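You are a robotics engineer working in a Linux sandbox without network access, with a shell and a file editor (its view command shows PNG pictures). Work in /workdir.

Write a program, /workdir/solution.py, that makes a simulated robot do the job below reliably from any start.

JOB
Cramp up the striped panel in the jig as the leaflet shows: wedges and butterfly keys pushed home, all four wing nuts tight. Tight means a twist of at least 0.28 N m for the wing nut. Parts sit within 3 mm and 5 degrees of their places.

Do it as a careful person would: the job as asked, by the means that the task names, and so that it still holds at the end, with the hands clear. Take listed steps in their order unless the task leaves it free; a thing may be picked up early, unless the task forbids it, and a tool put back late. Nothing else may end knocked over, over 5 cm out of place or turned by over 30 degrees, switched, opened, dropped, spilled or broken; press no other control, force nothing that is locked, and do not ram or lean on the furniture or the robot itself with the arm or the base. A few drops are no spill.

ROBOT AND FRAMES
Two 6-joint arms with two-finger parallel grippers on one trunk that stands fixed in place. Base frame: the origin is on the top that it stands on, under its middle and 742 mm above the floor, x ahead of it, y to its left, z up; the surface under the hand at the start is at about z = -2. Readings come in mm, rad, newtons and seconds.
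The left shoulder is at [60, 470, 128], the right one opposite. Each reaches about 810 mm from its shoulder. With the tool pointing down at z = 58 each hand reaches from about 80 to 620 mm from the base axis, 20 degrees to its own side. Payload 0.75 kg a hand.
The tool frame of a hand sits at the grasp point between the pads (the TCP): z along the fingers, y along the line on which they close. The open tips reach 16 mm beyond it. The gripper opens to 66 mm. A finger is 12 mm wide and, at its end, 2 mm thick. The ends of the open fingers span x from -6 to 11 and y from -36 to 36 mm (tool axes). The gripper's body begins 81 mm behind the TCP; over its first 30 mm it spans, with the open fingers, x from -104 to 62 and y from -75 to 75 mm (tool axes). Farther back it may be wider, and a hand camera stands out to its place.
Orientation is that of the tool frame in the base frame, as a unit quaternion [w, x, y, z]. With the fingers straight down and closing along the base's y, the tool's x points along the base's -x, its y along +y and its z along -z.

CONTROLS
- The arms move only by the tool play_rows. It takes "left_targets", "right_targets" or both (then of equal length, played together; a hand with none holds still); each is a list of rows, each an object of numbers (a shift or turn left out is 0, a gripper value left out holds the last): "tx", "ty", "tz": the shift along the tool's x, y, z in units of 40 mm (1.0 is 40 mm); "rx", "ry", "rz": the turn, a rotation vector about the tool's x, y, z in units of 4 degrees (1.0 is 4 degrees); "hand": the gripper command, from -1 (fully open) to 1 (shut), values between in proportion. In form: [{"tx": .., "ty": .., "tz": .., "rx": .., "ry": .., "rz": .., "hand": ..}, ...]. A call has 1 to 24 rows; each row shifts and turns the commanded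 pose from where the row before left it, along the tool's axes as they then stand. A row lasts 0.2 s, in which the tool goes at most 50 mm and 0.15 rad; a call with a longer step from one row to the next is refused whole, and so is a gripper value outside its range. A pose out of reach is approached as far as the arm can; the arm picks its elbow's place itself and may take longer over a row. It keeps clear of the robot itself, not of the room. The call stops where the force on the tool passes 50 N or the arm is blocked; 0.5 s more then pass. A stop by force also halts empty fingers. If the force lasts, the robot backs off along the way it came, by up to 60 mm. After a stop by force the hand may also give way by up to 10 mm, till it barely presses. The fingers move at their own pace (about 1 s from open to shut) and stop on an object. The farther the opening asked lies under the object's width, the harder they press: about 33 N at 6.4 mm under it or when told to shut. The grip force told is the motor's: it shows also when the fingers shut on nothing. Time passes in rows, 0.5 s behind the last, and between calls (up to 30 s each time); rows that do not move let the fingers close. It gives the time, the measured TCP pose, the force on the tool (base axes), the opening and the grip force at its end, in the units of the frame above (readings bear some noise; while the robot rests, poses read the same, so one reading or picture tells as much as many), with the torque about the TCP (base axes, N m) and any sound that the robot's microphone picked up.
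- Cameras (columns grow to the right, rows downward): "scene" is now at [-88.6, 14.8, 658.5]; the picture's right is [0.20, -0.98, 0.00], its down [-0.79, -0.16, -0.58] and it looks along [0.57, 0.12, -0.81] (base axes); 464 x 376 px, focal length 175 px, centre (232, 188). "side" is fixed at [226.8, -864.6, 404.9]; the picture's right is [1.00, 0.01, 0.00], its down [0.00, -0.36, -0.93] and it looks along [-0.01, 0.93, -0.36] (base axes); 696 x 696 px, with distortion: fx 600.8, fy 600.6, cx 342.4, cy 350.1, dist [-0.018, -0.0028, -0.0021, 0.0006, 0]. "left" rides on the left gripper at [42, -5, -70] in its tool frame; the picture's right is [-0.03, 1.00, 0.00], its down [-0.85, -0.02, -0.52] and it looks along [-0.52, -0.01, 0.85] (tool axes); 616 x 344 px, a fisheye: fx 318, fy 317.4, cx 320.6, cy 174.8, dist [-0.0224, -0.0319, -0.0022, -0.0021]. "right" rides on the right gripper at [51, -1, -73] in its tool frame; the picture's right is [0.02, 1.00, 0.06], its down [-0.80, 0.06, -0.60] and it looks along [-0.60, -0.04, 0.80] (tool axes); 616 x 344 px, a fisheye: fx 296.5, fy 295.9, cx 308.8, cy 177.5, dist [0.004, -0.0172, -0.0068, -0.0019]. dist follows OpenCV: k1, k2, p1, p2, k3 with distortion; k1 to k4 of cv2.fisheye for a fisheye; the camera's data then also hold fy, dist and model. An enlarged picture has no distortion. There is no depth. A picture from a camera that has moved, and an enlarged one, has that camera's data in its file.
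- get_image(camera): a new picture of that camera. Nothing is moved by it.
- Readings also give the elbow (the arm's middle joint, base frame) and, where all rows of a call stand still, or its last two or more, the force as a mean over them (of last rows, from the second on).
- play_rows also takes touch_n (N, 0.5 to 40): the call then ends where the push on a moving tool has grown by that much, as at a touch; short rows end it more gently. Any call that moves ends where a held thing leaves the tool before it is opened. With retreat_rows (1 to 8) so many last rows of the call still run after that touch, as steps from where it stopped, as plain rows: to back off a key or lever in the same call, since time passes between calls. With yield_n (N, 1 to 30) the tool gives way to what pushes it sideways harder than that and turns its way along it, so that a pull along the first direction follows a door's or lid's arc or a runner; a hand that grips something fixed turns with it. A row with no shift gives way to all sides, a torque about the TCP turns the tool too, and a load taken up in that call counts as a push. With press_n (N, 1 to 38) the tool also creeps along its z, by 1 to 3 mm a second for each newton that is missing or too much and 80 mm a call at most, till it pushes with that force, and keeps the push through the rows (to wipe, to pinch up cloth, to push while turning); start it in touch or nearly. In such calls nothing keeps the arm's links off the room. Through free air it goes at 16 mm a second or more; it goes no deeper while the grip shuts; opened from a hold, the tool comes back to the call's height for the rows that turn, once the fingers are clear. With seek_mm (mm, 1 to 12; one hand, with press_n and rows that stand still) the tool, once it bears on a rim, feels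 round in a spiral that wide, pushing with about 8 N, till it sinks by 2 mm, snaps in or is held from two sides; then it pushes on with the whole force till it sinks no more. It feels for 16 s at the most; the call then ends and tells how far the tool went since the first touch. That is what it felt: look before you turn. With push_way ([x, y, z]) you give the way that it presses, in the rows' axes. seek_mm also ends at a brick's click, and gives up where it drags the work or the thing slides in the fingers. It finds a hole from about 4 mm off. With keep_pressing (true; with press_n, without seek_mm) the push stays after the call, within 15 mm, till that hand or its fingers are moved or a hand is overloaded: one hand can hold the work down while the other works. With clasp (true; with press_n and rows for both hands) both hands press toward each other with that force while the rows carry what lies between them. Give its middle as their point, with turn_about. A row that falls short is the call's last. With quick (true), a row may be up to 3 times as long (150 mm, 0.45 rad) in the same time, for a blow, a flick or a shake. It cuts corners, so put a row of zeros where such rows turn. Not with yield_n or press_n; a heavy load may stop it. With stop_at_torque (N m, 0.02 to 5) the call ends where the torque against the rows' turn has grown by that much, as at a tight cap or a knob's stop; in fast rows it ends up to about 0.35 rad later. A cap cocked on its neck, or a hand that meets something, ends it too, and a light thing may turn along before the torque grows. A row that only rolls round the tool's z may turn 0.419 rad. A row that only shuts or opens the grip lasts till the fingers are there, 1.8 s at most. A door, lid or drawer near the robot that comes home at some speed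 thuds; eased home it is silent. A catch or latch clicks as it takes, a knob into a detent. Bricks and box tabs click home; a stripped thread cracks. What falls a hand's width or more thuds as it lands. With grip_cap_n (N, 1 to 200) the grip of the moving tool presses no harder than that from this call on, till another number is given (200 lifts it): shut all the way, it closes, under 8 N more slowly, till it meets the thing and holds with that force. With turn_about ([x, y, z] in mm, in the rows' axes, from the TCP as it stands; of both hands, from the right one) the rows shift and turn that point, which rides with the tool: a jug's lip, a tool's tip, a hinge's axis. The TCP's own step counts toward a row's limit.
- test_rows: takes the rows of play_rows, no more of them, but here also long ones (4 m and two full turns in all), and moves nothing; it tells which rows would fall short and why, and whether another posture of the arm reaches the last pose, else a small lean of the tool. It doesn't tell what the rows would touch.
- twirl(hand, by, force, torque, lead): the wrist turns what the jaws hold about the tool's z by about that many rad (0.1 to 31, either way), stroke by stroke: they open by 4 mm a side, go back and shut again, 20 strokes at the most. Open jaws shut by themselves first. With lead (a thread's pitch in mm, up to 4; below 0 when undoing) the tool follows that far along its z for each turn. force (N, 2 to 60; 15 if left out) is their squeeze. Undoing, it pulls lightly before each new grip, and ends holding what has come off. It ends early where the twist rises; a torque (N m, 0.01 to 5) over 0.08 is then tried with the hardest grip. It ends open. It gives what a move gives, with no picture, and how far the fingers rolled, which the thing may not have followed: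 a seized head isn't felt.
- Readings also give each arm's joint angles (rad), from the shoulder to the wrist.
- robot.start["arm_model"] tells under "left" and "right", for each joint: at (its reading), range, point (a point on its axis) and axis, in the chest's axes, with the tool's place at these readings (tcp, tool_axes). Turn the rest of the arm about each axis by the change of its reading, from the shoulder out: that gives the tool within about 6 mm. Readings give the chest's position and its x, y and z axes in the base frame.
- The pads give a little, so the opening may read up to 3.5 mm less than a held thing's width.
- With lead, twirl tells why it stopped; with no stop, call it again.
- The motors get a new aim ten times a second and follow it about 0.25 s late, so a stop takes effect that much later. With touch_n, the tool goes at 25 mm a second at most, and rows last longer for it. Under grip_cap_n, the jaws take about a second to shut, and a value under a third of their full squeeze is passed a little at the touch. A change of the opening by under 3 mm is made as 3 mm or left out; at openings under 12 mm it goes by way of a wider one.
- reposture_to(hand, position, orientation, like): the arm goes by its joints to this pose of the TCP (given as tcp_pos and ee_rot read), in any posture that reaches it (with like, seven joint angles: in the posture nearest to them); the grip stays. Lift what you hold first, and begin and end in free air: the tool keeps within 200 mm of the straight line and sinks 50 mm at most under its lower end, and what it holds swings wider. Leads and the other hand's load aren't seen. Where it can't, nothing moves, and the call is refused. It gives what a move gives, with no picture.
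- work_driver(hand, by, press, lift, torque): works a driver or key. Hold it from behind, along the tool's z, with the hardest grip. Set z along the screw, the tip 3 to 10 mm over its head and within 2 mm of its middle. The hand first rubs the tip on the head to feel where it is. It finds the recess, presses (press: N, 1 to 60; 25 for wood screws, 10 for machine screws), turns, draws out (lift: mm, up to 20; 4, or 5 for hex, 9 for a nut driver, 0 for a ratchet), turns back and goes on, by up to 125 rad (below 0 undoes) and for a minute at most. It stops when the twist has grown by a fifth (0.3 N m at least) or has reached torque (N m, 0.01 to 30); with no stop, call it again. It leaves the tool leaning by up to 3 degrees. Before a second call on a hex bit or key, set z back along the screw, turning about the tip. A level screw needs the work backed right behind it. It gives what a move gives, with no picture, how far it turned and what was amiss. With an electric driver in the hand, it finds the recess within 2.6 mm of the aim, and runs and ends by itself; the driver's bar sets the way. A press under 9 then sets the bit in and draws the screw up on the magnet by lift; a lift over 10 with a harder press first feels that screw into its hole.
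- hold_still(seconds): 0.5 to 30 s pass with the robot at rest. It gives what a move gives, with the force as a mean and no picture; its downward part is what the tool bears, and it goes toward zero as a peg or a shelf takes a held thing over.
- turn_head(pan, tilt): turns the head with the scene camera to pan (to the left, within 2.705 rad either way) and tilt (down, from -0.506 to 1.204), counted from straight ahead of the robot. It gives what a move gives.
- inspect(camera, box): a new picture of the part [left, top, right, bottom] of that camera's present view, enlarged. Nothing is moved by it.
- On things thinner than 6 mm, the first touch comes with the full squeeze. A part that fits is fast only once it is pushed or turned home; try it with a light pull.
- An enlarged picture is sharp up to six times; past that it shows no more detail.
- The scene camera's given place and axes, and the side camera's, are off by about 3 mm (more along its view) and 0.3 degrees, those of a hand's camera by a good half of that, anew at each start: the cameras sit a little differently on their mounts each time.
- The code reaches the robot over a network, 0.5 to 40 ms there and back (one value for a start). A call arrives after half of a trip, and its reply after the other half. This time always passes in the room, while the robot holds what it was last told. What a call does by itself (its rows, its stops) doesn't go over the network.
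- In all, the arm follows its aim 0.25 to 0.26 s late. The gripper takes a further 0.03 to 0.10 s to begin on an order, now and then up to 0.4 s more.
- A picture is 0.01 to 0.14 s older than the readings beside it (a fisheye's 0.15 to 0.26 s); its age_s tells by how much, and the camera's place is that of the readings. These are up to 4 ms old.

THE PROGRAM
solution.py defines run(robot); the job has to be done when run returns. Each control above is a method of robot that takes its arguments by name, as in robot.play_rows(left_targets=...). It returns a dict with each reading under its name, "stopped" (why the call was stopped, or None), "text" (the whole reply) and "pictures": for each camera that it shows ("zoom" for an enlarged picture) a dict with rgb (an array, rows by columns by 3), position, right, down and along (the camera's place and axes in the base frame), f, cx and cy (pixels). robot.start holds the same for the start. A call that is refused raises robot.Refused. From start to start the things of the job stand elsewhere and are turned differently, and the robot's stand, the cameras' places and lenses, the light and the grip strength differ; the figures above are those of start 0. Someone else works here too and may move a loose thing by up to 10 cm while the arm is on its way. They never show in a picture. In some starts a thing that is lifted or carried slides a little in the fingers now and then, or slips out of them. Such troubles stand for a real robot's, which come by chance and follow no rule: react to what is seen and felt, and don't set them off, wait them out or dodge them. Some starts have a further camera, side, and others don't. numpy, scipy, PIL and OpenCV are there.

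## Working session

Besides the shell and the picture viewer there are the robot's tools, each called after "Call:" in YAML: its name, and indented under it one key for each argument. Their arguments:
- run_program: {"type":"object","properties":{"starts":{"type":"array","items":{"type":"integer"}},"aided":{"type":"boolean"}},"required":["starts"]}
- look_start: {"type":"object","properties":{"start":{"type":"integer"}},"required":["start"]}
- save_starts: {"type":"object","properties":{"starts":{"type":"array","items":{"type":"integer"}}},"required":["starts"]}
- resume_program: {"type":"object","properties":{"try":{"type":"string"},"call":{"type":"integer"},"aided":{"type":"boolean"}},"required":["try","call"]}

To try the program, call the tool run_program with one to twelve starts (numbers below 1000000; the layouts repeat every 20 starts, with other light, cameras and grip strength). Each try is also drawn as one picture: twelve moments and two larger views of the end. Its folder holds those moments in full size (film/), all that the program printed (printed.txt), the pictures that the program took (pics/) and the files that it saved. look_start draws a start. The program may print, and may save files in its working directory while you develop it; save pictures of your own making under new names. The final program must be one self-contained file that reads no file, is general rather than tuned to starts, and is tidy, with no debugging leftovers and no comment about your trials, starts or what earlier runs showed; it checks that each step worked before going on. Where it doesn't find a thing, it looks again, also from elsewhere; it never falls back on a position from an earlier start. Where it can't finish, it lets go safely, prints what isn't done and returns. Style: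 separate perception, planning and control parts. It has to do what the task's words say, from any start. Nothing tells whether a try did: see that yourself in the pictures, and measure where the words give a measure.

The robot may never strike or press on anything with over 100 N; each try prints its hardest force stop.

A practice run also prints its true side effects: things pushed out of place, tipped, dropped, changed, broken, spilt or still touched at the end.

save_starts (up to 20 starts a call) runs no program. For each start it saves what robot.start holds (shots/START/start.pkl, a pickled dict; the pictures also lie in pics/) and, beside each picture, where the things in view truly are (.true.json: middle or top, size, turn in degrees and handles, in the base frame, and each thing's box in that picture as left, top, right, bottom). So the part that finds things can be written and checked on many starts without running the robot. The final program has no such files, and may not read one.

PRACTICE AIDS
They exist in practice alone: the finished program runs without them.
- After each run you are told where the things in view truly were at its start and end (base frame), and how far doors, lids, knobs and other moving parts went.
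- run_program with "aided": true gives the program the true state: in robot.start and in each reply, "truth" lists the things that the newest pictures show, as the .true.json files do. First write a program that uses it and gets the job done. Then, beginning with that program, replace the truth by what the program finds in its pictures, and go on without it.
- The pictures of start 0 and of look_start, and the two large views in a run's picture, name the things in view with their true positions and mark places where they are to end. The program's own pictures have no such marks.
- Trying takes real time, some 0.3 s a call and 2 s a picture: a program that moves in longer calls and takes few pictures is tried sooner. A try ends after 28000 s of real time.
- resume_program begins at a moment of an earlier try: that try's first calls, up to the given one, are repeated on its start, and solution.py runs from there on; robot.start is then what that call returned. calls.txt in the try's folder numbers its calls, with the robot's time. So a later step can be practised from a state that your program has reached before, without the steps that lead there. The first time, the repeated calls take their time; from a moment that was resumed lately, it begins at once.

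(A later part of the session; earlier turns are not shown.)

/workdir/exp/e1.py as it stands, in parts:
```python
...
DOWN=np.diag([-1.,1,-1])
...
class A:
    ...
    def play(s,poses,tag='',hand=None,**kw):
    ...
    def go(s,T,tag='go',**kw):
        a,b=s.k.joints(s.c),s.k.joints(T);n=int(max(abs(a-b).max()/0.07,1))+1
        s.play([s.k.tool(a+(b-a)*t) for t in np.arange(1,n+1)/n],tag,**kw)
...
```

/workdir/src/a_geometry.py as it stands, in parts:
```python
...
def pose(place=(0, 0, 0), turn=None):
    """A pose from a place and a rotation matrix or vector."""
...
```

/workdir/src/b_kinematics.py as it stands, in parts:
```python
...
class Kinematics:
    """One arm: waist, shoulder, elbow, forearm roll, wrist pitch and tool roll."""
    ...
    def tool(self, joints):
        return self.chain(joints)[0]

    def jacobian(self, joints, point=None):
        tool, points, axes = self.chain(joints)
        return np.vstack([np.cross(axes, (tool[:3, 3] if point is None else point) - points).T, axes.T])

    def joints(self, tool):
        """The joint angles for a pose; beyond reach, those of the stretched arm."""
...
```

```bash
cd /workdir && cat src/c_fit.py tools/shapes_dev.py tools/cat.py exp/e1.py
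```

```text
from a_geometry import *
# ======================================================================================
# PERCEPTION: fitting solid models to the edges in pictures
# ======================================================================================


class Frame:
    """Something with a pose, which may ride on another frame."""

    def __init__(self, local=None, parent=None, shape=None):
        self.local = np.eye(4) if local is None else local
        self.parent = parent
        self.shape = shape

    @property
    def pose(self):
        return self.local if self.parent is None else self.parent.pose @ self.local

    @pose.setter
    def pose(self, value):
        self.local = value if self.parent is None else inv(self.parent.pose) @ value

    @property
    def place(self):
        return self.pose[:3, 3]

    def attach(self, parent):
        now = self.pose
        self.parent = parent
        self.pose = now

    def rides_on(self, other):
        return self is other or (self.parent is not None and self.parent.rides_on(other))


class View:
    """A pinhole picture, its camera's frame and the edges in it."""

    BINS = 12

    def __init__(self, picture, camera, covers=()):
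        self.rgb = picture["rgb"]
        self.f = float(picture["f"])
        self.centre = np.array([picture["cx"], picture["cy"]], float) - 0.5
        self.size = np.array(self.rgb.shape[1::-1])
        self.camera = camera
        self.covers = list(covers)
        self.soft = cv2.GaussianBlur(self.rgb.astype(np.float32), (0, 0), 0.9)
        self.gx = cv2.Sobel(self.soft, cv2.CV_32F, 1, 0, scale=0.125)
        self.gy = cv2.Sobel(self.soft, cv2.CV_32F, 0, 1, scale=0.125)
        slopes = np.sqrt((self.gx[::3, ::3] ** 2 + self.gy[::3, ::3] ** 2).mean(2))
        self.noise = max(0.15, float(np.percentile(slopes, 40)))
        self._distances = None

    def project(self, points):
        v = apply(inv(self.camera.pose), points)
        return self.centre + self.f * v[..., :2] / np.maximum(v[..., 2:], 1e-3)

    def shows(self, pixels, border=3):
        return ((pixels >= border) & (pixels <= self.size - 1 - border)).all(-1)

    def hidden(self, points, things):
        out = np.zeros(len(points), bool)
        for thing in list(things) + self.covers:
            back = inv(thing.pose)
            rest = np.flatnonzero(~out)
            out[rest] = thing.shape.hides(apply(back, self.camera.place), apply(back, points[rest]))
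        return out

    def colours(self, pixels):
        return sample(self.soft, pixels[None])[0]

    @property
    def distances(self):
        """For each direction of edge, the distance to the nearest such edge."""
        if self._distances is None:
            xx, yy, xy = (cv2.transform(a * b, np.full((1, 3), 1 / 3))
                          for a, b in ((self.gx, self.gx), (self.gy, self.gy), (self.gx, self.gy)))
            way = 0.5 * np.arctan2(2 * xy, xx - yy)
            level = 1.6 * self.noise + 0.004 * cv2.transform(self.soft, np.full((1, 3), 1 / 3))
            strength = 100 * np.minimum(np.sqrt(xx + yy) / level, 200)
            edges = cv2.Canny((strength * np.cos(way)).astype(np.int16), (strength * np.sin(way)).astype(np.int16),
                              120, 220, L2gradient=True)
            rows, columns = np.nonzero(edges)
            self._distances = np.empty((self.BINS,) + edges.shape, np.float16)
            for k in range(self.BINS):
                along = np.abs(wrap(way[rows, columns] - k * np.pi / self.BINS, np.pi)) < np.pi / self.BINS
                mask = np.ones(edges.shape, np.uint8)
                mask[rows[along], columns[along]] = 0
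                self._distances[k] = cv2.distanceTransform(mask, cv2.DIST_L2, 3).clip(max=999)
        return self._distances


def sample(image, pixels):
    pixels = np.asarray(pixels, np.float32)
    return cv2.remap(image, pixels[..., 0], pixels[..., 1], cv2.INTER_LINEAR, borderMode=cv2.BORDER_REPLICATE)


class Outline:
    """Points on the edges of a thing that a view should show."""

    def __init__(self, view, thing, others=(), spacing=5.0, only=None):
        self.view, self.thing = view, thing
        shape, at = thing.shape, thing.pose
        eye = apply(inv(at), view.camera.place)
        facing = np.einsum("nkj,nj->nk", shape.faces, eye - shape.points) > 0
        pixels = view.project(apply(at, shape.points))
        wanted = view.shows(pixels) & (~shape.smooth | (facing[:, 0] != facing[:, 1]))
        if only is not None:
            wanted &= only(apply(at, shape.points))
        index = np.flatnonzero(wanted)
        ahead = view.project(apply(at, shape.points[index] + shape.ways[index] * shape.lengths[index, None]))
        run = np.cumsum(np.minimum(np.linalg.norm(ahead - pixels[index], axis=1) / spacing, 1))
        index = index[np.diff(np.floor(run), prepend=0) > 0]
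        index = index[~view.hidden(apply(at, shape.points[index]), {thing, *others})]
        self.points, self.ways, self.lines = shape.points[index], shape.ways[index], shape.lines[index]
        self.update()

    def __len__(self):
        return len(self.points)

    def update(self):
        at = self.thing.pose
        self.world = apply(at, self.points)
        self.pixels = self.view.project(self.world)
        self.along = unit(self.view.project(apply(at, self.points + 0.1 * self.ways)) - self.pixels)
        self.across = self.along[:, ::-1] * (1, -1)

    def slopes(self, frames):
        """How the pixels move with a step of each of the frames."""
        camera = self.view.camera.pose
        v = apply(inv(camera), self.world)
        depth = np.maximum(v[:, 2], 1.0)
        lens = np.zeros((len(v), 2, 3))
        lens[:, 0, 0] = lens[:, 1, 1] = self.view.f / depth
        lens[:, :, 2] = -self.view.f * v[:, :2] / depth[:, None] ** 2
        out = np.zeros((len(v), 2, 6 * len(frames)))
        for k, frame in enumerate(frames):
            sign = int(self.thing.rides_on(frame)) - int(self.view.camera.rides_on(frame))
            if sign:
                at = frame.pose
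                shift = sign * lens @ (camera[:3, :3].T @ at[:3, :3])
                out[:, :, 6 * k:6 * k + 3] = shift
                out[:, :, 6 * k + 3:6 * k + 6] = np.cross(apply(inv(at), self.world)[:, None], shift)
        return out

    def match(self, reach):
        """The offset (px) of the likeliest edge across each point, and how clear it is (0 to 1)."""
        view = self.view
        steps = np.arange(-np.ceil(2.5 * reach + 1), np.ceil(2.5 * reach + 1) + 0.1, 1.0)
        line = self.pixels[:, None] + steps[:, None] * self.across[:, None]
        slope = 0
        for side in (-2, 0, 2):
            at = line + side * self.along[:, None]
            slope = slope + (sample(view.gx, at) * self.across[:, :1, None] + sample(view.gy, at) * self.across[:, 1:, None])
        slope = np.sqrt((slope ** 2).mean(2)) / 3
        before, peak, after = slope[:, :-2], slope[:, 1:-1], slope[:, 2:]
        bend = np.maximum(2 * peak - before - after, 1e-6)
        offsets = steps[1:-1] + np.clip(0.5 * (after - before) / bend, -0.5, 0.5)
        level = 2.0 * view.noise + 0.008 * view.colours(self.pixels).mean(1, keepdims=True)
        strongest = cv2.dilate(slope.astype(np.float32), np.ones((1, 9), np.uint8))[:, 1:-1]
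        clear = np.where((peak >= before) & (peak > after) & (peak > 0.5 * level) & (peak > 0.25 * strongest),
                         peak ** 2 / (peak ** 2 + level ** 2), 0)
        best = (clear * peak ** 0.3 * np.exp(-0.5 * (offsets / reach) ** 2)).argmax(1)
        rows = np.arange(len(best))
        return offsets[rows, best], clear[rows, best]

    def support(self):
        """For each point, how well an edge of the picture bears it out (0 to 1)."""
        if not len(self):
            return np.zeros(0)
        offsets, clear = self.match(1.0)
        return clear * np.exp(-0.5 * (offsets / 0.8) ** 2)


class Fit:
    """Moves frames till the things' edges lie on those of the views.

    doubts maps each frame that may move to its uncertainty: six spreads along and
    about its own axes, or their covariance.
    """

    def __init__(self, views, things, doubts, others=(), only=None, spacing=5.0):
        self.views, self.things, self.only, self.spacing = list(views), list(things), only, spacing
        self.others = {*things, *others}
        self.frames = list(doubts)
        self.start = self.state
        self.prior = np.zeros((6 * len(doubts),) * 2)
        for k, doubt in enumerate(doubts.values()):
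            doubt = np.asarray(doubt, float)
            self.prior[6 * k:6 * k + 6, 6 * k:6 * k + 6] = doubt if doubt.ndim == 2 else np.diag(doubt ** 2)
        self.prior += 1e-10 * np.eye(len(self.prior))
        self.stiffness = np.linalg.inv(self.prior)
        self.covariance = self.prior
        self.trace()

    @property
    def state(self):
        return [frame.local for frame in self.frames]

    @state.setter
    def state(self, poses):
        for frame, local in zip(self.frames, poses):
            frame.local = local

    def trace(self):
        outlines = [Outline(view, thing, self.others, self.spacing, self.only)
                    for view in self.views for thing in self.things]
        self.outlines = [outline for outline in outlines if len(outline)]

    def move(self, state, step):
        self.state = [nudged(local, step[6 * k:6 * k + 6]) for k, local in enumerate(state)]
        for outline in self.outlines:
            outline.update()

    def strain(self):
        return np.concatenate([difference(a, b) for a, b in zip(self.start, self.state)])

    def guesses(self, count, tries):
        """Promising steps within the doubts, by an annealed random search."""
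        random = np.random.default_rng(0)
        root = np.linalg.cholesky(self.prior)
        thin = max(1, sum(map(len, self.outlines)) // 250)
        parts = []
        for outline in self.outlines:
            across = outline.across[::thin]
            bins = np.round(np.arctan2(across[:, 1], across[:, 0]) / np.pi * View.BINS).astype(int) % View.BINS
            parts.append((outline.view, outline.pixels[::thin], outline.slopes(self.frames)[::thin] @ root, bins))
        slopes = np.concatenate([part[2] for part in parts])
        power, axes = np.linalg.eigh(np.einsum("nik,nil->kl", slopes, slopes) / len(slopes))
        power = np.sqrt(power.clip(1e-9))

        def scores(steps, reach):
            total = 0
            for view, pixels, slope, bins in parts:
                at = np.rint(pixels[:, :, None] + slope @ steps.T).astype(np.int32)
                far = view.distances[bins[:, None], at[:, 1].clip(0, view.size[1] - 1), at[:, 0].clip(0, view.size[0] - 1)]
                total = total + (1 / (1 + (far.astype(np.float32) / reach) ** 2)).sum(0)
            return total / len(slopes) - 0.002 * (steps ** 2).sum(1)

        def distinct(steps, values, apart, most):
            order, kept = np.argsort(-values), []
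            spots = steps @ axes * power
            while len(order) and len(kept) < most:
                kept.append(order[0])
                order = order[np.linalg.norm(spots[order] - spots[order[0]], axis=1) > apart]
            return steps[kept]

        reach = max(2.0, power.max() / 3)
        steps = 1.2 * random.standard_normal((tries, len(root)))
        while reach > 1.2:
            best = distinct(steps, scores(steps, reach), reach, tries // 40)
            jumps = random.standard_normal((len(best), 30, len(root))) * np.minimum(0.6, 0.5 * reach / power)
            jumps[:, 0] = 0
            steps = (best[:, None] + jumps @ axes.T).reshape(-1, len(root))
            reach *= 0.75
        return distinct(steps, scores(steps, 1.5), 2.0, count) @ root.T

    def refine(self, reaches):
        for reach in reaches:
            if not self.outlines:
                return
            rows, offsets, weights = [], [], []
            for outline in self.outlines:
                offset, clear = outline.match(reach)
                rows.append(np.einsum("ni,nik->nk", outline.across, outline.slopes(self.frames)))
                offsets.append(offset)
                weights.append(clear / np.sqrt(1 + np.bincount(outline.lines)[outline.lines] / 10))
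            rows, offsets, weights = np.vstack(rows), np.concatenate(offsets), np.concatenate(weights)
            strain, step = self.strain(), np.zeros(len(self.prior))
            for _ in range(4):
                weight = weights / (1 + ((offsets - rows @ step) / reach) ** 2) ** 2 / max(1.0, reach) ** 2
                self.covariance = np.linalg.inv(rows.T @ (rows * weight[:, None]) + self.stiffness)
                step = self.covariance @ (rows.T @ (weight * offsets) - self.stiffness @ strain)
            self.move(self.state, step)

    def support(self, thing=None):
        """The share of the edges that the views bear out, and the number of points."""
        values = [o.support() for o in self.outlines if thing in (None, o.thing)]
        return (float(np.concatenate(values).mean()), sum(map(len, values))) if values else (0.0, 0)

    def solve(self, guesses=4, tries=1200):
        if not self.outlines:
            return self
        first, results = self.state, []
        for step in [np.zeros(len(self.prior))] + list(self.guesses(guesses, tries) if guesses else []):
            self.move(first, step)
            self.refine((3, 2, 1.4, 1))
            share, count = self.support()
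            strain = self.strain()
            results.append((share * min(count, 300) - 0.3 * strain @ self.stiffness @ strain, self.state))
        self.state = max(results, key=lambda result: result[0])[1]
        self.trace()
        self.refine((1.5, 1, 0.8, 0.7))
        return self

    def undo(self):
        self.state = self.start
import sys; sys.path.insert(0,'/workdir/src')
from c_fit import *
D=dict(px=125,py=165,pz=10,dx=105,dy=148,dr=4,rx=122,ry0=97,ry1=127,rz=32,sx=106,sy=112,sz=88,sr=4,sc=1,scz=1.5,fx0=78,fx1=96,fy=90,fz=50,c=2,cz=3,ex=70,ey0=141,ey1=158,ez=44,
 bx0=-122,bx1=-90,bx1b=-86,bx2=-82,by0=24,by1=72,bz=52,sw=16,bc=1.5,bcz=2.5,
 sl=140,swd=26,sh=20,sb=0.5,sbz=0.5,p1=22,p2=62,pm=7,pb=12.3,pd=19.3,pzz=8,
 kw=12,kl=19,km=6.7,kh=24,kb=0.5,kbz=1.5,
 bl=124,bw=14,bh=24,hx=106,hr=5,
 ww=15,wt=8.5,wb1=5,wb2=5,wh=70,wwb=15,
 ar=12,ai=4.5,ah=4.5,
 nr=8,ni=4.3,nh=10,nt=2,n0x=6,n0z=1,n1x=10,n1z=1,n2x=18,n2z=10,n3x=19.5,n3z=18,n4x=16,n4z=22,n5x=12,n5z=20,n6x=6,n6z=11,
 tx0=-140,tx1=140,ty=62,tz=10,qx0=104,qx1=136,qy=60,qz=32)
def pieces(kind,D=D):
    d=type('d',(),D)
    if kind=='jig':
        out=[[box(-d.px,d.px,-d.py,d.py,0,d.pz)],[bevelled(d.fx0,d.fx1,-d.fy,d.fy,[(d.pz,0),(d.fz-d.cz,0),(d.fz,d.c)])]]
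        for s in (1,-1):
            out+=[[box(-d.rx,d.rx,s*d.ry0,s*d.ry1,d.pz,d.rz)],[bevelled(-d.ex,d.ex,s*d.ey0,s*d.ey1,[(d.pz,0),(d.ez-d.cz,0),(d.ez,d.c)])]]
            out+=[[np.vstack([rectangle(d.bx0,d.bx1b,s*d.by0,s*d.by1,d.pz),rectangle(d.bx0,d.bx1,s*d.by0,s*d.by1,d.bz)])]]
            m=(d.by0+d.by1)/2
            for a,b in ((d.by0,m-d.sw),(m+d.sw,d.by1)):
                out+=[[bevelled(d.bx1-5,d.bx2,s*a,s*b,[(d.pz,0),(d.bz-d.bcz,0),(d.bz,d.bc)])]]
            for t in (1,-1):
                out+=[[turned(t*d.sx,s*d.sy,[(d.rz,d.sr),(d.sz-d.scz,d.sr),(d.sz,d.sr-d.sc)],20)],[turned(t*d.dx,s*d.dy,[(d.pz-1,d.dr),(d.pz+0.2,d.dr)],20)]]
        return out
    if kind in('dark','light'):
        def pocket(x,s): return prism([(x-d.pm,s*d.swd),(x+d.pm,s*d.swd),(x+d.pb,s*(d.swd-d.pd)),(x-d.pb,s*(d.swd-d.pd))],d.pzz,d.sh)
        sides=(1,) if kind=='dark' else (1,-1)
        return [[bevelled(-d.sl,d.sl,-d.swd,d.swd,[(0,d.sb),(d.sbz,0),(d.sh,0)])]+[pocket(s*x*(1 if kind=="dark" else -1),s) for s in sides for x in (d.p1,-d.p2)]]
    if kind=='key':
        def half(s,z,i): return [(-d.km+i,0,z),(d.km-i,0,z),(d.kw-i*(1+(d.kw-d.km)/d.kl),s*(d.kl-i),z),(-d.kw+i*(1+(d.kw-d.km)/d.kl),s*(d.kl-i),z)]
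        return [[np.array(half(s,0,d.kb)+half(s,d.kbz,0)+half(s,d.kh,0))] for s in (1,-1)]
    if kind=='bar': return [[box(-d.bl,d.bl,-d.bw,d.bw,0,d.bh)]+[turned(s*d.hx,0,[(0,d.hr),(d.bh,d.hr)]) for s in (1,-1)]]
    if kind=='wedge': return [[np.vstack([rectangle(-d.wwb,d.wwb,-d.wb1,d.wb2,0),rectangle(-d.ww,d.ww,-d.wt,d.wt,d.wh)])]]
    if kind=='washer': return [[turned(0,0,[(0,d.ar),(d.ah,d.ar)],36),turned(0,0,[(0,d.ai),(d.ah,d.ai)])]]
    if kind=='nut':
        w=[(D[f'n{i}x'],D[f'n{i}z']) for i in range(7)]
        return [[turned(0,0,[(0,d.nr),(d.nh,d.nr)]),turned(0,0,[(0,d.ni),(d.nh,d.ni)])]]+[[np.array([(s*x,y,z) for x,z in w for y in (-d.nt,d.nt)])] for s in (1,-1)]
    if kind=='tray': return [[box(d.tx0,d.tx1,-d.ty,d.ty,0,d.tz)],[box(d.qx0,d.qx1,-d.qy,d.qy,d.tz,d.qz)]]
def campose(p):
    u,_,v=np.linalg.svd(np.array([p['right'],p['down'],p['along']]).T);return pose(p['position'],u@v)
def draw(view,outlines,k=1.5,gain=None):
    im=view.rgb[...,::-1].astype(float); im=im*(gain or 110/im.mean()); im=cv2.resize(im.clip(0,255).astype(np.uint8),None,fx=k,fy=k,interpolation=cv2.INTER_CUBIC)
    for o in outlines:
        if o.view is not view or not len(o): continue
        for p,s in zip(o.pixels,o.support()):
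            cv2.circle(im,tuple(np.rint(((p+.5)*k-.5)*16).astype(int)),16,(0,255,0) if s>.4 else (0,0,255),-1,cv2.LINE_AA,4)
    return im
def sheet(ims,cols,out):
    H=max(i.shape[0] for i in ims);W=max(i.shape[1] for i in ims)
    m=np.zeros((H*((len(ims)+cols-1)//cols),W*cols,3),np.uint8)
    for k,i in enumerate(ims): m[k//cols*H:k//cols*H+i.shape[0],k%cols*W:k%cols*W+i.shape[1]]=i
    cv2.imwrite(out,m)
D.update(px=124.9,py=164.9,pz=12,rx=121.9,ry0=97.1,ry1=126.9,rz=33.9,sz=90,sr=3.95,sc=1,scz=1.6,fx0=78.2,fx1=96.2,fz=52,c=3,cz=3,ey0=140.45,ez=46,bx1=-89.45,bx1b=-84.5,bx2=-82.15,bz=54,sw=15.65,bc=2,bcz=2)
D.update(n0x=6.2,n0z=1.5,n1x=11.8,n1z=3,n2x=19,n2z=11,n3x=19.4,n3z=18,n4x=16,n4z=22,n5x=11,n5z=20,n6x=6.2,n6z=11,tx0=-139,tx1=139,ty=65,qx0=96,qx1=134,qy=60,qz=36)
D.update(tx0=-140,tx1=140,ty=62,tz=10,qx0=98,qx1=136,qz=36,wt=8.4,wb1=3.5,wb2=3.5,hr=4.8,n0x=6,n0z=1,n1x=12,n3x=19.5,n6x=6,km=6,pm=6.3)
D.update(p2=65,pm=6.4,pb=12.4,pd=19.4,pzz=10,kb=1,kbz=1.3)
import sys,re
def cat(files):
    out=[]
    for f in files:
        out.append(re.sub(r'^from [a-z]_\w+ import \*\n','',open(f).read(),flags=re.M).strip('\n'))
    return '\n\n\n'.join(out)+'\n'
if __name__=='__main__': open('/workdir/solution.py','w').write(cat(sys.argv[1:]))
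import pickle
np.set_printoptions(precision=2, suppress=True, linewidth=200)
DOWN=np.diag([-1.,1,-1])
LOG=[];PICS=[]
class A:
    def __init__(s,robot,side):
        s.robot=robot;s.side=side;s.k=Kinematics(robot.start['arm_model'][side],np.array([0,0,128.]));s.take(robot.start);s.c=s.T.copy()
    def take(s,r):
        s.r=r;q=r[s.side+'_ee_rot'];s.T=pose(r[s.side+'_tcp_pos'],Rotation.from_quat(q[1:]+q[:1]).as_matrix());s.a=s.k.joints(s.T)
    def play(s,poses,tag='',hand=None,**kw):
        rows=[]
        for T in poses:
            d=difference(s.c,T);s.c=T
            rows.append(dict(zip(('tx','ty','tz','rx','ry','rz'),map(float,np.r_[d[:3]/40,d[3:]/DEG/4]))))
            if hand is not None: rows[-1]['hand']=hand
        for i in range(0,len(rows),24):
            s.take(s.robot.play_rows(**{s.side+'_targets':rows[i:i+24]},**kw))
            if s.r['stopped']: print(s.r['text'][:600])
        LOG.append(dict(tag=tag,side=s.side,c=s.c,T=s.T,r={k:v for k,v in s.r.items() if k not in('pictures',)}))
    def go(s,T,tag='go',**kw):
        a,b=s.k.joints(s.c),s.k.joints(T);n=int(max(abs(a-b).max()/0.07,1))+1
        s.play([s.k.tool(a+(b-a)*t) for t in np.arange(1,n+1)/n],tag,**kw)
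def run(robot):
    R=A(robot,'right');L=A(robot,'left')
    def shot(cam,box,tag):
        p=robot.inspect(camera=cam,box=[int(round(b)) for b in box])['pictures']['zoom'];PICS.append(dict(tag=tag,cam=cam,pic=p,R=R.T,L=L.T,gap=R.r['right_finger_gap'],lgap=L.r['left_finger_gap']))
    def side(P,half,tag):
        c=robot.start['pictures']['side'];v=np.array([c['right'],c['down'],c['along']])@(P-c['position']);u=v[:2]/v[2]*c['f']+[c['cx'],c['cy']];half=half*c['f']/v[2]
        shot('side',np.clip([*(u-half),*(u+half)],0,696),tag)
    P=np.array([330,-400,130.])
    for yaw in (0,90,-90,45):
        R.go(pose(P,rot(Z*yaw*DEG)@DOWN));side(P+[0,0,25],65,'finger');side(P+[0,0,90],150,'hand');shot('right',[88,0,528,200],'roll')
    R.go(pose(P,rot(Z*90*DEG)@DOWN))
    for h in (-1,-.5,0,.5,.8,1):
        R.play([R.c]*3,'hand',hand=h);print(h,R.r['right_finger_gap'],R.r['right_grasp_force'],R.r['time_s']);shot('right',[88,50,528,250],'gap');side(P+[0,0,25],65,'gap')
    R.play([R.c]*3,'hand',hand=-1)
    shot('left',[88,50,528,250],'gap')
    for P in ([330,-400,170],[330,-20,150]):
        R.go(pose(P,DOWN));a0=R.k.joints(R.c)
        amp=np.array([2,1,1,1,1,2])*0.001
        for v in (30,26,22,18,14,10,6,2,0,-1,-2,-3,-30,-26,-22,-18,-14,-10,-6,-2,0,1,2,3,3,3):
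            R.play([R.k.tool(a0+amp*v*[1,1,-1,1,1,1])],'sweep')
    R.go(pose([330,-400,200],DOWN))
    r=robot.reposture_to(hand='right',position=[330,-400,210],orientation=[0,0,1,0]);print(r['text'][:60],r['right_tcp_pos'],R.r['time_s']);R.c=pose([330,-400,210],DOWN)
    rng=np.random.default_rng(1)
    for Ar,sg in ((R,-1),(L,1)):
        for i in range(20):
            az=rng.uniform(0,1.0);rad=rng.uniform(220,540)
            Ar.go(pose([60+min(rad*np.cos(az),350),sg*(470-rad*np.sin(az)),rng.uniform(140,190)],rot(Z*rng.uniform(-1.5,1.5))@rot(np.r_[rng.normal(size=2)*.05,0])@DOWN),'rand')
        Ar.go(pose([330,sg*400,200],DOWN))
    pickle.dump((LOG,PICS,robot.start['arm_model']),open('log.pkl','wb'))
```

View /workdir/start0/pics/000_scene.png

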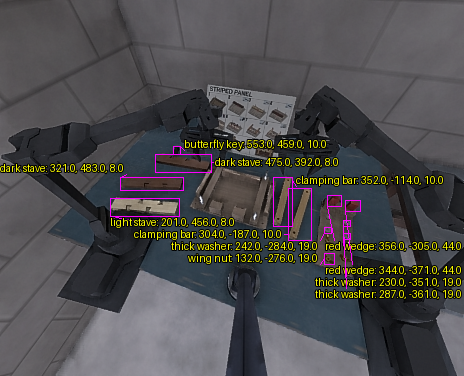

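View /workdir/start0/pics/000_side.png

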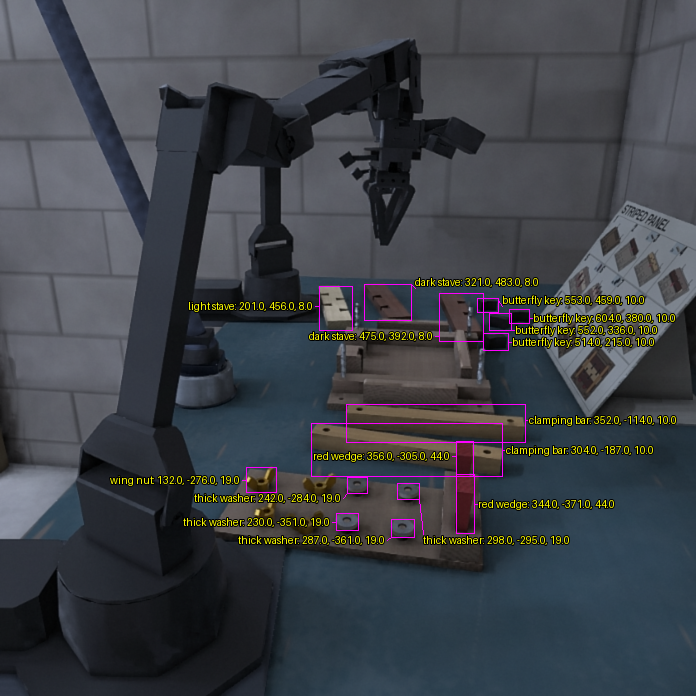

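```bash
cd /workdir && ls shots/0 shots/0/pics && python -c "
import json,glob
for s in range(20):
    seen={}
    for f in glob.glob(f'shots/{s}/pics/*.true.json'):
        d=json.load(open(f))
        if s==0 and 'scene' in f: print(json.dumps(d)[:3000])
"; cat tools/t5.py tools/t6.py
```

```text
shots/0:
pics
start.pkl

shots/0/pics:
000_left.json
000_left.png
000_left.true.json
000_right.json
000_right.png
000_right.true.json
000_scene.json
000_scene.png
000_scene.true.json
000_side.json
000_side.png
000_side.true.json
{"time_s": 0.0, "things": [{"name": "dark stave", "centre": [321.0, 483.0, 8.0], "size": [276.0, 51.0, 20.0], "yaw": 99.0, "tilt": 0, "foot_top_z": [-2.0, 18.0], "box": [120, 177, 183, 190]}, {"name": "light stave", "centre": [201.0, 456.0, 8.0], "size": [276.0, 51.0, 20.0], "yaw": 96.0, "tilt": 0, "foot_top_z": [-2.0, 18.0], "box": [110, 198, 179, 216]}, {"name": "dark stave", "centre": [475.0, 392.0, 8.0], "size": [276.0, 51.0, 20.0], "yaw": -91.0, "tilt": 0, "foot_top_z": [-2.0, 18.0], "box": [155, 154, 211, 172]}, {"name": "butterfly key", "centre": [514.0, 215.0, 10.0], "size": [24.0, 37.0, 24.0], "yaw": -75.0, "tilt": 0, "foot_top_z": [-2.0, 22.0]}, {"name": "butterfly key", "centre": [604.0, 380.0, 10.0], "size": [24.0, 37.0, 24.0], "yaw": -90.0, "tilt": 0, "foot_top_z": [-2.0, 22.0]}, {"name": "butterfly key", "centre": [552.0, 336.0, 10.0], "size": [24.0, 37.0, 24.0], "yaw": -131.0, "tilt": 0, "foot_top_z": [-2.0, 22.0]}, {"name": "butterfly key", "centre": [553.0, 459.0, 10.0], "size": [24.0, 37.0, 24.0], "yaw": -80.0, "tilt": 0, "foot_top_z": [-2.0, 22.0], "box": [173, 146, 180, 154]}, {"name": "clamping bar", "centre": [352.0, -114.0, 10.0], "size": [245.0, 28.0, 24.0], "yaw": -9.0, "tilt": 0, "foot_top_z": [-2.0, 22.0], "box": [273, 177,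 292, 226]}, {"name": "clamping bar", "centre": [304.0, -187.0, 10.0], "size": [245.0, 28.0, 24.0], "yaw": -15.0, "tilt": 0, "foot_top_z": [-2.0, 22.0], "box": [288, 188, 311, 240]}, {"name": "red wedge", "centre": [356.0, -305.0, 44.0], "size": [30.0, 17.0, 69.0], "yaw": 80.0, "tilt": 0, "foot_top_z": [10.0, 79.0], "box": [327, 195, 341, 206]}, {"name": "red wedge", "centre": [344.0, -371.0, 44.0], "size": [30.0, 17.0, 69.0], "yaw": 80.0, "tilt": 0, "foot_top_z": [10.0, 79.0], "box": [345, 200, 360, 211]}, {"name": "thick washer", "centre": [242.0, -284.0, 19.0], "size": [24.0, 24.0, 4.0], "yaw": -121.0, "tilt": 0, "foot_top_z": [17.0, 21.0], "box": [324, 227, 331, 233]}, {"name": "thick washer", "centre": [230.0, -351.0, 19.0], "size": [24.0, 24.0, 4.0], "yaw": 81.0, "tilt": 0, "foot_top_z": [17.0, 21.0], "box": [343, 233, 350, 239]}, {"name": "thick washer", "centre": [298.0, -295.0, 19.0], "size": [24.0, 24.0, 4.0], "yaw": -87.0, "tilt": 0, "foot_top_z": [17.0, 21.0]}, {"name": "thick washer", "centre": [287.0, -361.0, 19.0], "size": [24.0, 24.0, 4.0], "yaw": 96.0, "tilt": 0, "foot_top_z": [17.0, 21.0], "box": [343, 220, 350, 226]}, {"name": "wing nut", "centre": [132.0, -276.0, 19.0], "size": [38.0, 16.0, 22.0], "yaw": -137.0, "tilt": 0, "foot_top_z": [8.0, 29.0], "box": [324, 253, 334, 264]}]}
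import pickle,time
from shapes_dev import *
from scipy.optimize import least_squares
np.set_printoptions(precision=2,suppress=True,linewidth=200)
L=pickle.load(open('runs/005_start9/log.pkl','rb'));S=282.3/280
def fk(a,s,g=(60,470,128,59.55,300,300,199.7)):
    return pose((g[0],-s*g[1],g[2]),Z*a[0])@pose(turn=Y*a[1])@pose((g[3],0,g[4]),Y*a[2])@pose(turn=Z*a[3])@pose((0,0,g[5]),Y*a[4])@pose((0,0,g[6]),Z*a[5])
def read(r,side):
    s=1 if side=='right' else -1;q=r[side+'_ee_rot']
    return np.delete(r[side+'_joint angles'],2)*[s,1,1,s,1,s],pose(r[side+'_tcp_pos'],Rotation.from_quat(q[1:]+q[:1]).as_matrix()),s
data=[read(l[l['cam'][0].upper()],l['cam']) for l in L if l['cam'] in('left','right')]
for i in range(20):
    st=pickle.load(open(f'shots/{i}/start.pkl','rb'))
    for side in ('left','right'):
        m=st['arm_model'][side];s=1 if side=='right' else -1
        data+=[(np.delete(m['at'],2)*[s,1,1,s,1,s],pose(np.array(m['tcp'])+[0,0,128],np.array(m['tool_axes']).T),s)]*5
r=least_squares(lambda g:np.concatenate([difference(fk(a,s,g),T)[:3] for a,T,s in data]),[60,470,128,59.55,300,300,199.7]);print(r.x,r.fun.std(),r.fun[-600:].std())
print(np.std([difference(fk(a,s),T) for a,T,s in data[-200:]],0)*[1,1,1,1e3,1e3,1e3])
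SH={k:Shape(pieces(k),S) for k in ('dark','light','key','jig','bar','tray','washer','wedge')}
def mk(k,x,y,z,a):
    t=Frame(flat(x,y,z,a*DEG),None,SH[k]);t.kind=k;return t
things=[mk('jig',290.5,-59.5,-1,-2.06),mk('dark',110,216,-1,-100),mk('light',373,303,-1,-82),mk('dark',260,291,-1,-63),mk('bar',295,-251,-1,-6),mk('bar',279,-337,-1,3),mk('tray',352,-469,-1,-3.8)]+[mk('key',x,y,-1,a) for x,y,a in ((437,120,-100),(513,226,-107),(513,307,-101))]
things+=[mk('wedge',472,-443,11,86),mk('wedge',467,-511,11,86)]+[mk('washer',x,y,18,0) for x,y in ((354,-435),(350,-503),(413,-438),(408,-507))]
cams={c:Frame(campose(L[i]['pic'])) for c,i in(('scene',0),('side',1))}
views=[View(l['pic'],cams[l['cam']]) for l in L if l['cam'] in cams]
d={c:[3,3,6,.005,.005,.005] for c in cams.values()}
for t in things:d[t]=[3,3,0,0,0,.01] if t.kind in('jig','tray') else [.3,.3,0,0,0,.005]
f=Fit(views,things,d);f.refine((12,8,6,4,3,2,1.5,1,.7));print(f.support(),things[0].place)
for i,l in enumerate(L):
    if l['cam'] in cams or l['tag'][-1]=='z':continue
    cam=Frame(campose(l['pic']));f=Fit([View(l['pic'],cam)],things,{cam:[8,8,8,.05,.05,.05]}).solve(6,2400)
    a,T,s=read(l[l['cam'][0].upper()],l['cam']);M=inv(T)@campose(l['pic']);Tt=cam.pose@inv(M)
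    a=least_squares(lambda x:difference(fk(x,s),T)*[1,1,1,200,200,200],a).x
    b=least_squares(lambda x:difference(fk(x,s),Tt)*[1,1,1,200,200,200],a).x
    print(i,l['cam'][0],round(f.support()[0],2),'a',a,'d(mrad)',((b-a)*1e3).round(),'tcp',(Tt-T)[:3,3].round(1))
import pickle,glob
from shapes_dev import *
from b_kinematics import *
np.set_printoptions(precision=1,suppress=True,linewidth=200)
for n,f in enumerate(sorted(glob.glob('runs/00[67]*/log.pkl'))):
    LOG,PICS,am=pickle.load(open(f,'rb'))
    for side in('right','left'):
        k=Kinematics(am[side],np.array([0,0,128.]));E=[];Tq=[];prev=None;sg=[];tags=[];cnt=0
        for l in LOG:
            if l['side']!=side:continue
            c=k.joints(l['c']);a=k.joints(l['T']);J=k.jacobian(a);tau=J.T@np.r_[np.array(l['r'][side+'_ft_force'])/1000,l['r'][side+'_moment']]
            E.append(c-a);Tq.append(tau);sg.append(np.zeros(6) if prev is None else a-prev);prev=a;tags.append(l['tag'])
            if l['tag']=='sweep':
                cnt+=1
                if n==0 and cnt>26: print('c',(c-c0)*1e3,'c-a',(c-a)*1e3,'tau',tau)
            else:c0=c
        E=np.array(E);Tq=np.array(Tq);sg=np.array(sg);tags=np.array(tags)
        print(f,side,'K',[np.polyfit(E[:,j],-Tq[:,j],1).round(2).tolist() for j in range(6)])
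        for j in range(6):
            p=E[(sg[:,j]>.03)&(tags=='rand'),j]*1e3;m=E[(sg[:,j]<-.03)&(tags=='rand'),j]*1e3;print(j,p,m)
    if n==0: sheet([draw(View(p['pic'],None),[],0.7) for p in [PICS[i] for i in (0,3,6,1,4,7,12,16,22,23,17,24)]],4,'view/a.png')
```

```bash
cd /workdir && cat > tools/t7.py <<'E'
import pickle,glob
from shapes_dev import *
from b_kinematics import *
np.set_printoptions(precision=1,suppress=True,linewidth=200,floatmode='fixed')
LOG,PICS,am=pickle.load(open('runs/006_start13/log.pkl','rb'))
side='right';k=Kinematics(am[side],np.array([0,0,128.]));n=0
for l in LOG:
    if l['side']!=side:continue
    c=k.joints(l['c']);a=k.joints(l['T'])
    if l['tag']=='sweep':
        n+=1
        if n>26:print('c',(c-c0)*1e3,'a',(a-c0)*1e3,'dP',(l['T']-l['c'])[:3,3],l['r']['time_s'],l['r']['right_ft_force'])
    else:c0=c
print(LOG[30]['r']['text'])
E
python tools/t7.py
```

```text
c [ 60.0  30.0 -30.0  30.0  30.0  60.0] a [ 57.2  29.2 -32.9  26.1  35.6  49.0] dP [ 1.7 -1.5  1.3] 69.3 [-9.4, -17.4, -4.9]
c [ 52.0  26.0 -26.0  26.0  26.0  52.0] a [ 52.8  28.5 -31.1  27.9  35.6  50.7] dP [-1.1 -0.5  0.3] 70.0 [-8.7, -15.9, -4.9]
c [ 44.0  22.0 -22.0  22.0  22.0  44.0] a [ 45.4  30.4 -35.6  25.4  25.6  51.1] dP [-0.3  2.4 -0.4] 70.7 [4.5, 9.7, 3.9]
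c [ 36.0  18.0 -18.0  18.0  18.0  36.0] a [ 34.0  29.3 -33.5  22.5  25.8  39.5] dP [ 0.9  1.3 -1.3] 71.7 [1.3, 4.5, 1.9]
c [ 28.0  14.0 -14.0  14.0  14.0  28.0] a [ 28.9  30.6 -35.7  17.8  26.5  32.1] dP [-0.2  2.2 -2.3] 72.4 [5.1, 10.6, 3.9]
c [ 20.0  10.0 -10.0  10.0  10.0  20.0] a [ 22.0  29.1 -27.3  13.2  19.5  26.7] dP [-0.6  2.2 -4.9] 73.2 [7.6, 15.2, 4.0]
c [12.0  6.0 -6.0  6.0  6.0 12.0] a [ 14.3  31.4 -27.1  13.1  17.1  19.0] dP [-1.2  3.2 -7.1] 73.9 [5.5, 11.3, 2.4]
c [ 4.0  2.0 -2.0  2.0  2.0  4.0] a [  7.1  28.2 -16.2   6.0   5.4  11.4] dP [-0.9  3.3 -9.6] 74.6 [10.4, 18.1, 3.7]
c [ 0.0 -0.0  0.0 -0.0  0.0  0.0] a [  2.0  28.1 -16.6   5.6  10.4   6.3] dP [-1.1  2.4 -9.8] 75.5 [4.3, 8.3, -0.1]
c [-2.0 -1.0  1.0 -1.0 -1.0 -2.0] a [  0.3  29.1 -17.7   5.5  10.6   4.5] dP [ -1.3   2.8 -10.2] 76.2 [7.5, 14.5, 1.0]
c [-4.0 -2.0  2.0 -2.0 -2.0 -4.0] a [ -2.0  21.8 -11.0   2.4   4.6   0.1] dP [-0.8  2.3 -8.7] 76.9 [10.4, 18.5, 3.0]
c [-6.0 -3.0  3.0 -3.0 -3.0 -6.0] a [-1.9 20.5 -9.6  0.7  3.5  2.1] dP [-1.7  2.8 -8.6] 77.7 [8.3, 16.8, 3.0]
c [-60.0 -30.0  30.0 -30.0 -30.0 -60.0] a [-62.3  -2.2   9.7 -24.3 -14.4 -55.3] dP [ 0.8  1.1 -8.5] 78.4 [11.2, 14.9, 2.8]
c [-52.0 -26.0  26.0 -26.0 -26.0 -52.0] a [-57.8  -7.9  18.7 -26.5 -21.6 -54.7] dP [ 3.1 -1.0 -7.3] 79.2 [9.5, 11.9, 1.7]
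c [-44.0 -22.0  22.0 -22.0 -22.0 -44.0] a [-49.4 -10.1  22.1 -23.3 -13.2 -46.2] dP [ 1.7 -3.0 -6.3] 80.0 [-5.0, -7.9, -4.8]
c [-36.0 -18.0  18.0 -18.0 -18.0 -36.0] a [-39.9 -10.3  20.1 -22.2 -12.4 -36.7] dP [ 1.7 -2.7 -4.7] 80.7 [-4.2, -8.1, -5.2]
c [-28.0 -14.0  14.0 -14.0 -14.0 -28.0] a [-35.6  -8.6  16.4 -12.3 -11.0 -30.0] dP [ 2.5 -2.8 -3.6] 81.4 [-7.3, -11.5, -4.9]
c [-20.0 -10.0  10.0 -10.0 -10.0 -20.0] a [-26.4  -9.1  15.2  -7.8  -8.7 -22.7] dP [ 1.8 -2.6 -2.1] 82.2 [-7.0, -12.3, -5.9]
c [-12.0  -6.0   6.0  -6.0  -6.0 -12.0] a [-18.3  -6.1   5.4  -7.9  -1.8 -16.7] dP [ 2.7 -2.6  0.2] 82.9 [-8.9, -16.0, -5.1]
c [-4.0 -2.0  2.0 -2.0 -2.0 -4.0] a [-10.2   8.9 -15.3  -2.5  14.2  -8.4] dP [ 3.0 -1.6 -0.6] 83.6 [-9.1, -16.7, -4.8]
c [ 0.0 -0.0  0.0 -0.0  0.0  0.0] a [ -5.5   8.3 -14.6  -2.4  14.1  -3.6] dP [ 2.9 -1.7 -0.0] 84.4 [-8.2, -13.9, -5.3]
c [ 2.0  1.0 -1.0  1.0  1.0  2.0] a [ -3.6   8.8 -14.3  -3.1  10.7   0.2] dP [ 3.6 -1.3 -0.1] 85.1 [3.4, 2.9, 2.2]
c [ 4.0  2.0 -2.0  2.0  2.0  4.0] a [ -1.7   7.5 -13.1  -3.1  10.8   2.2] dP [ 3.6 -1.7  0.4] 85.8 [-0.7, -2.6, 0.3]
c [ 6.0  3.0 -3.0  3.0  3.0  6.0] a [  0.8   8.8 -14.7  -3.1  11.1   4.7] dP [ 3.7 -1.4  0.5] 86.6 [3.8, 4.8, 2.7]
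c [ 6.0  3.0 -3.0  3.0  3.0  6.0] a [  0.8   8.8 -14.7  -3.1  11.1   4.7] dP [ 3.7 -1.4  0.5] 87.3 [4.3, 4.9, 4.0]
c [ 6.0  3.0 -3.0  3.0  3.0  6.0] a [  0.8   8.8 -14.7  -3.1  11.1   4.7] dP [ 3.7 -1.4  0.5] 88.0 [3.1, 5.6, 2.8]
time_s: 58.7
left_tcp_pos: [320.9, 150.1, 265.6]
left_ee_rot: [-0.008, 0.002, 1.0, 0.01]
left_ft_force: [-2.0, 3.3, -1.9]
left_moment: [-0.08, -0.07, 0.02]
left_finger_gap: 65.9
left_grasp_force: 0.0
left_joint angles: [0.887, 0.218, 0.0, 1.161, 0.0, 1.789, 0.883]
left_elbow: [137.9, 374.0, 408.0]
right_tcp_pos: [326.4, -410.5, 167.8]
right_ee_rot: [0.003, 0.0, 1.0, 0.002]
right_ft_force: [-7.1, -2.9, -4.1]
right_moment: [-0.02, -0.06, 0.15]
right_finger_gap: 65.9
right_grasp_force: 0.2
right_joint angles: [0.218, -0.265, 0.0, 2.056, 0.002, 1.346, 0.218]
right_elbow: [39.1, -475.2, 433.0]
right joints allow a turn about the tool's z of: [2.793, -3.142]
chest position: [-0.2, 0.2, 128.0]
chest axes: [[1.0, 0.0, 0.0], [0.0, 1.0, 0.0], [0.0, 0.0, 1.0]]
head pan, tilt: [0.19, 1.082]
```

```bash
cd /workdir && sed -n '1,/^def run/p' exp/e1.py | head -n -1 > exp/base.py && cat > exp/e2.py <<'E'
def run(robot):
    R=A(robot,'right')
    P=np.array([330,-300,150.])
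    R.go(pose(P,DOWN))
    for i in range(8):
        R.go(pose(P+10,DOWN),'B');R.go(pose(P,DOWN),'A')
    for i in range(24):
        R.go(pose(P-0.3*(i+1),DOWN),'small')
    R.go(pose(P,DOWN));a0=R.k.joints(R.c)
    band=np.array([6,8,10,3,3,8])*1e-3
    for i in range(8):
        s=1 if i%4<2 else -1
        R.play([R.k.tool(a0+s*band*v) for v in (3,3,-2.2,-2.2,1.6,1.6,-1.2,-1.2,1,1,-.8,-.8,.6,.6,-.4,-.4,0)],'dither')
    for i in range(8):
        R.play([R.k.tool(a0+1e-5*(i+1))],'tiny')
    for i in range(6):
        R.go(pose(P+20,DOWN),'B2')
        R.play([pose(P+v,DOWN) for v in (15,11,8,6,4,3,2,1.5,1,.5,.2,0)],'slow')
    pickle.dump((LOG,PICS,robot.start['arm_model']),open('log.pkl','wb'))
E
python tools/cat.py src/a_geometry.py src/b_kinematics.py exp/base.py exp/e2.py
cat > tools/t7.py <<'E'
import pickle,glob,sys
from shapes_dev import *
from b_kinematics import *
np.set_printoptions(precision=1,suppress=True,linewidth=200,floatmode='fixed')
LOG,PICS,am=pickle.load(open(sys.argv[1],'rb'))
side='right';k=Kinematics(am[side],np.array([0,0,128.]));n=0
for l in LOG:
    if l['side']!=side:continue
    c=k.joints(l['c']);a=k.joints(l['T']);J=k.jacobian(a);tau=J.T@np.r_[np.array(l['r'][side+'_ft_force'])/1000,l['r'][side+'_moment']]
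    print(l['tag'],(a-c)*1e3,(l['T']-l['c'])[:3,3],tau[:3])
E
```

```text
(no output)
```

Call:
run_program:
  starts: [13]

```text
start 13: the program ran to its end; ended at 103 s after 70 calls; force stops 0; side effects: none; picture: runs/007_start13/film.png
truly, at the start (base frame, mm): dark stave middle [229.0, 492.0, 9.0], turned -72.0 degrees; light stave middle [461.0, 422.0, 9.0], turned -111.0 degrees; dark stave middle [342.0, 461.0, 9.0], turned -93.0 degrees; butterfly key middle [498.0, 325.0, 11.0], turned -86.0 degrees; butterfly key middle [554.0, 374.0, 11.0], turned -84.0 degrees; butterfly key middle [560.0, 438.0, 11.0], turned -74.0 degrees; butterfly key middle [626.0, 461.0, 11.0], turned -80.0 degrees; clamping bar middle [460.0, -108.0, 11.0], turned -9.0 degrees; clamping bar middle [193.0, -148.0, 11.0], turned -9.0 degrees; red wedge middle [471.0, -325.0, 45.0], turned 90.0 degrees; red wedge middle [471.0, -392.0, 45.0], turned 90.0 degrees; thick washer middle [358.0, -325.0, 20.0], turned 80.0 degrees; thick washer middle [357.0, -391.0, 20.0], turned 92.0 degrees; thick washer middle [414.0, -326.0, 20.0], turned 103.0 degrees; thick washer middle [414.0, -391.0, 20.0], turned -102.0 degrees; wing nut middle [261.0, -312.0, 19.0], turned 98.0 degrees
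truly, at the end (base frame, mm): dark stave middle [229.0, 492.0, 9.0], turned -72.0 degrees; light stave middle [461.0, 422.0, 9.0], turned -111.0 degrees; dark stave middle [342.0, 461.0, 9.0], turned -93.0 degrees; butterfly key middle [498.0, 325.0, 11.0], turned -86.0 degrees; butterfly key middle [554.0, 374.0, 11.0], turned -84.0 degrees; butterfly key middle [560.0, 438.0, 11.0], turned -74.0 degrees; butterfly key middle [626.0, 461.0, 11.0], turned -80.0 degrees; clamping bar middle [460.0, -108.0, 11.0], turned -9.0 degrees; clamping bar middle [193.0, -148.0, 11.0], turned -9.0 degrees; red wedge middle [471.0, -325.0, 45.0], turned 90.0 degrees; red wedge middle [471.0, -392.0, 45.0], turned 90.0 degrees; thick washer middle [358.0, -325.0, 20.0], turned 80.0 degrees; thick washer middle [357.0, -391.0, 20.0], turned 92.0 degrees; thick washer middle [414.0, -326.0, 20.0], turned 103.0 degrees; thick washer middle [414.0, -391.0, 20.0], turned -102.0 degrees; wing nut middle [261.0, -312.0, 19.0], turned 98.0 degrees
```

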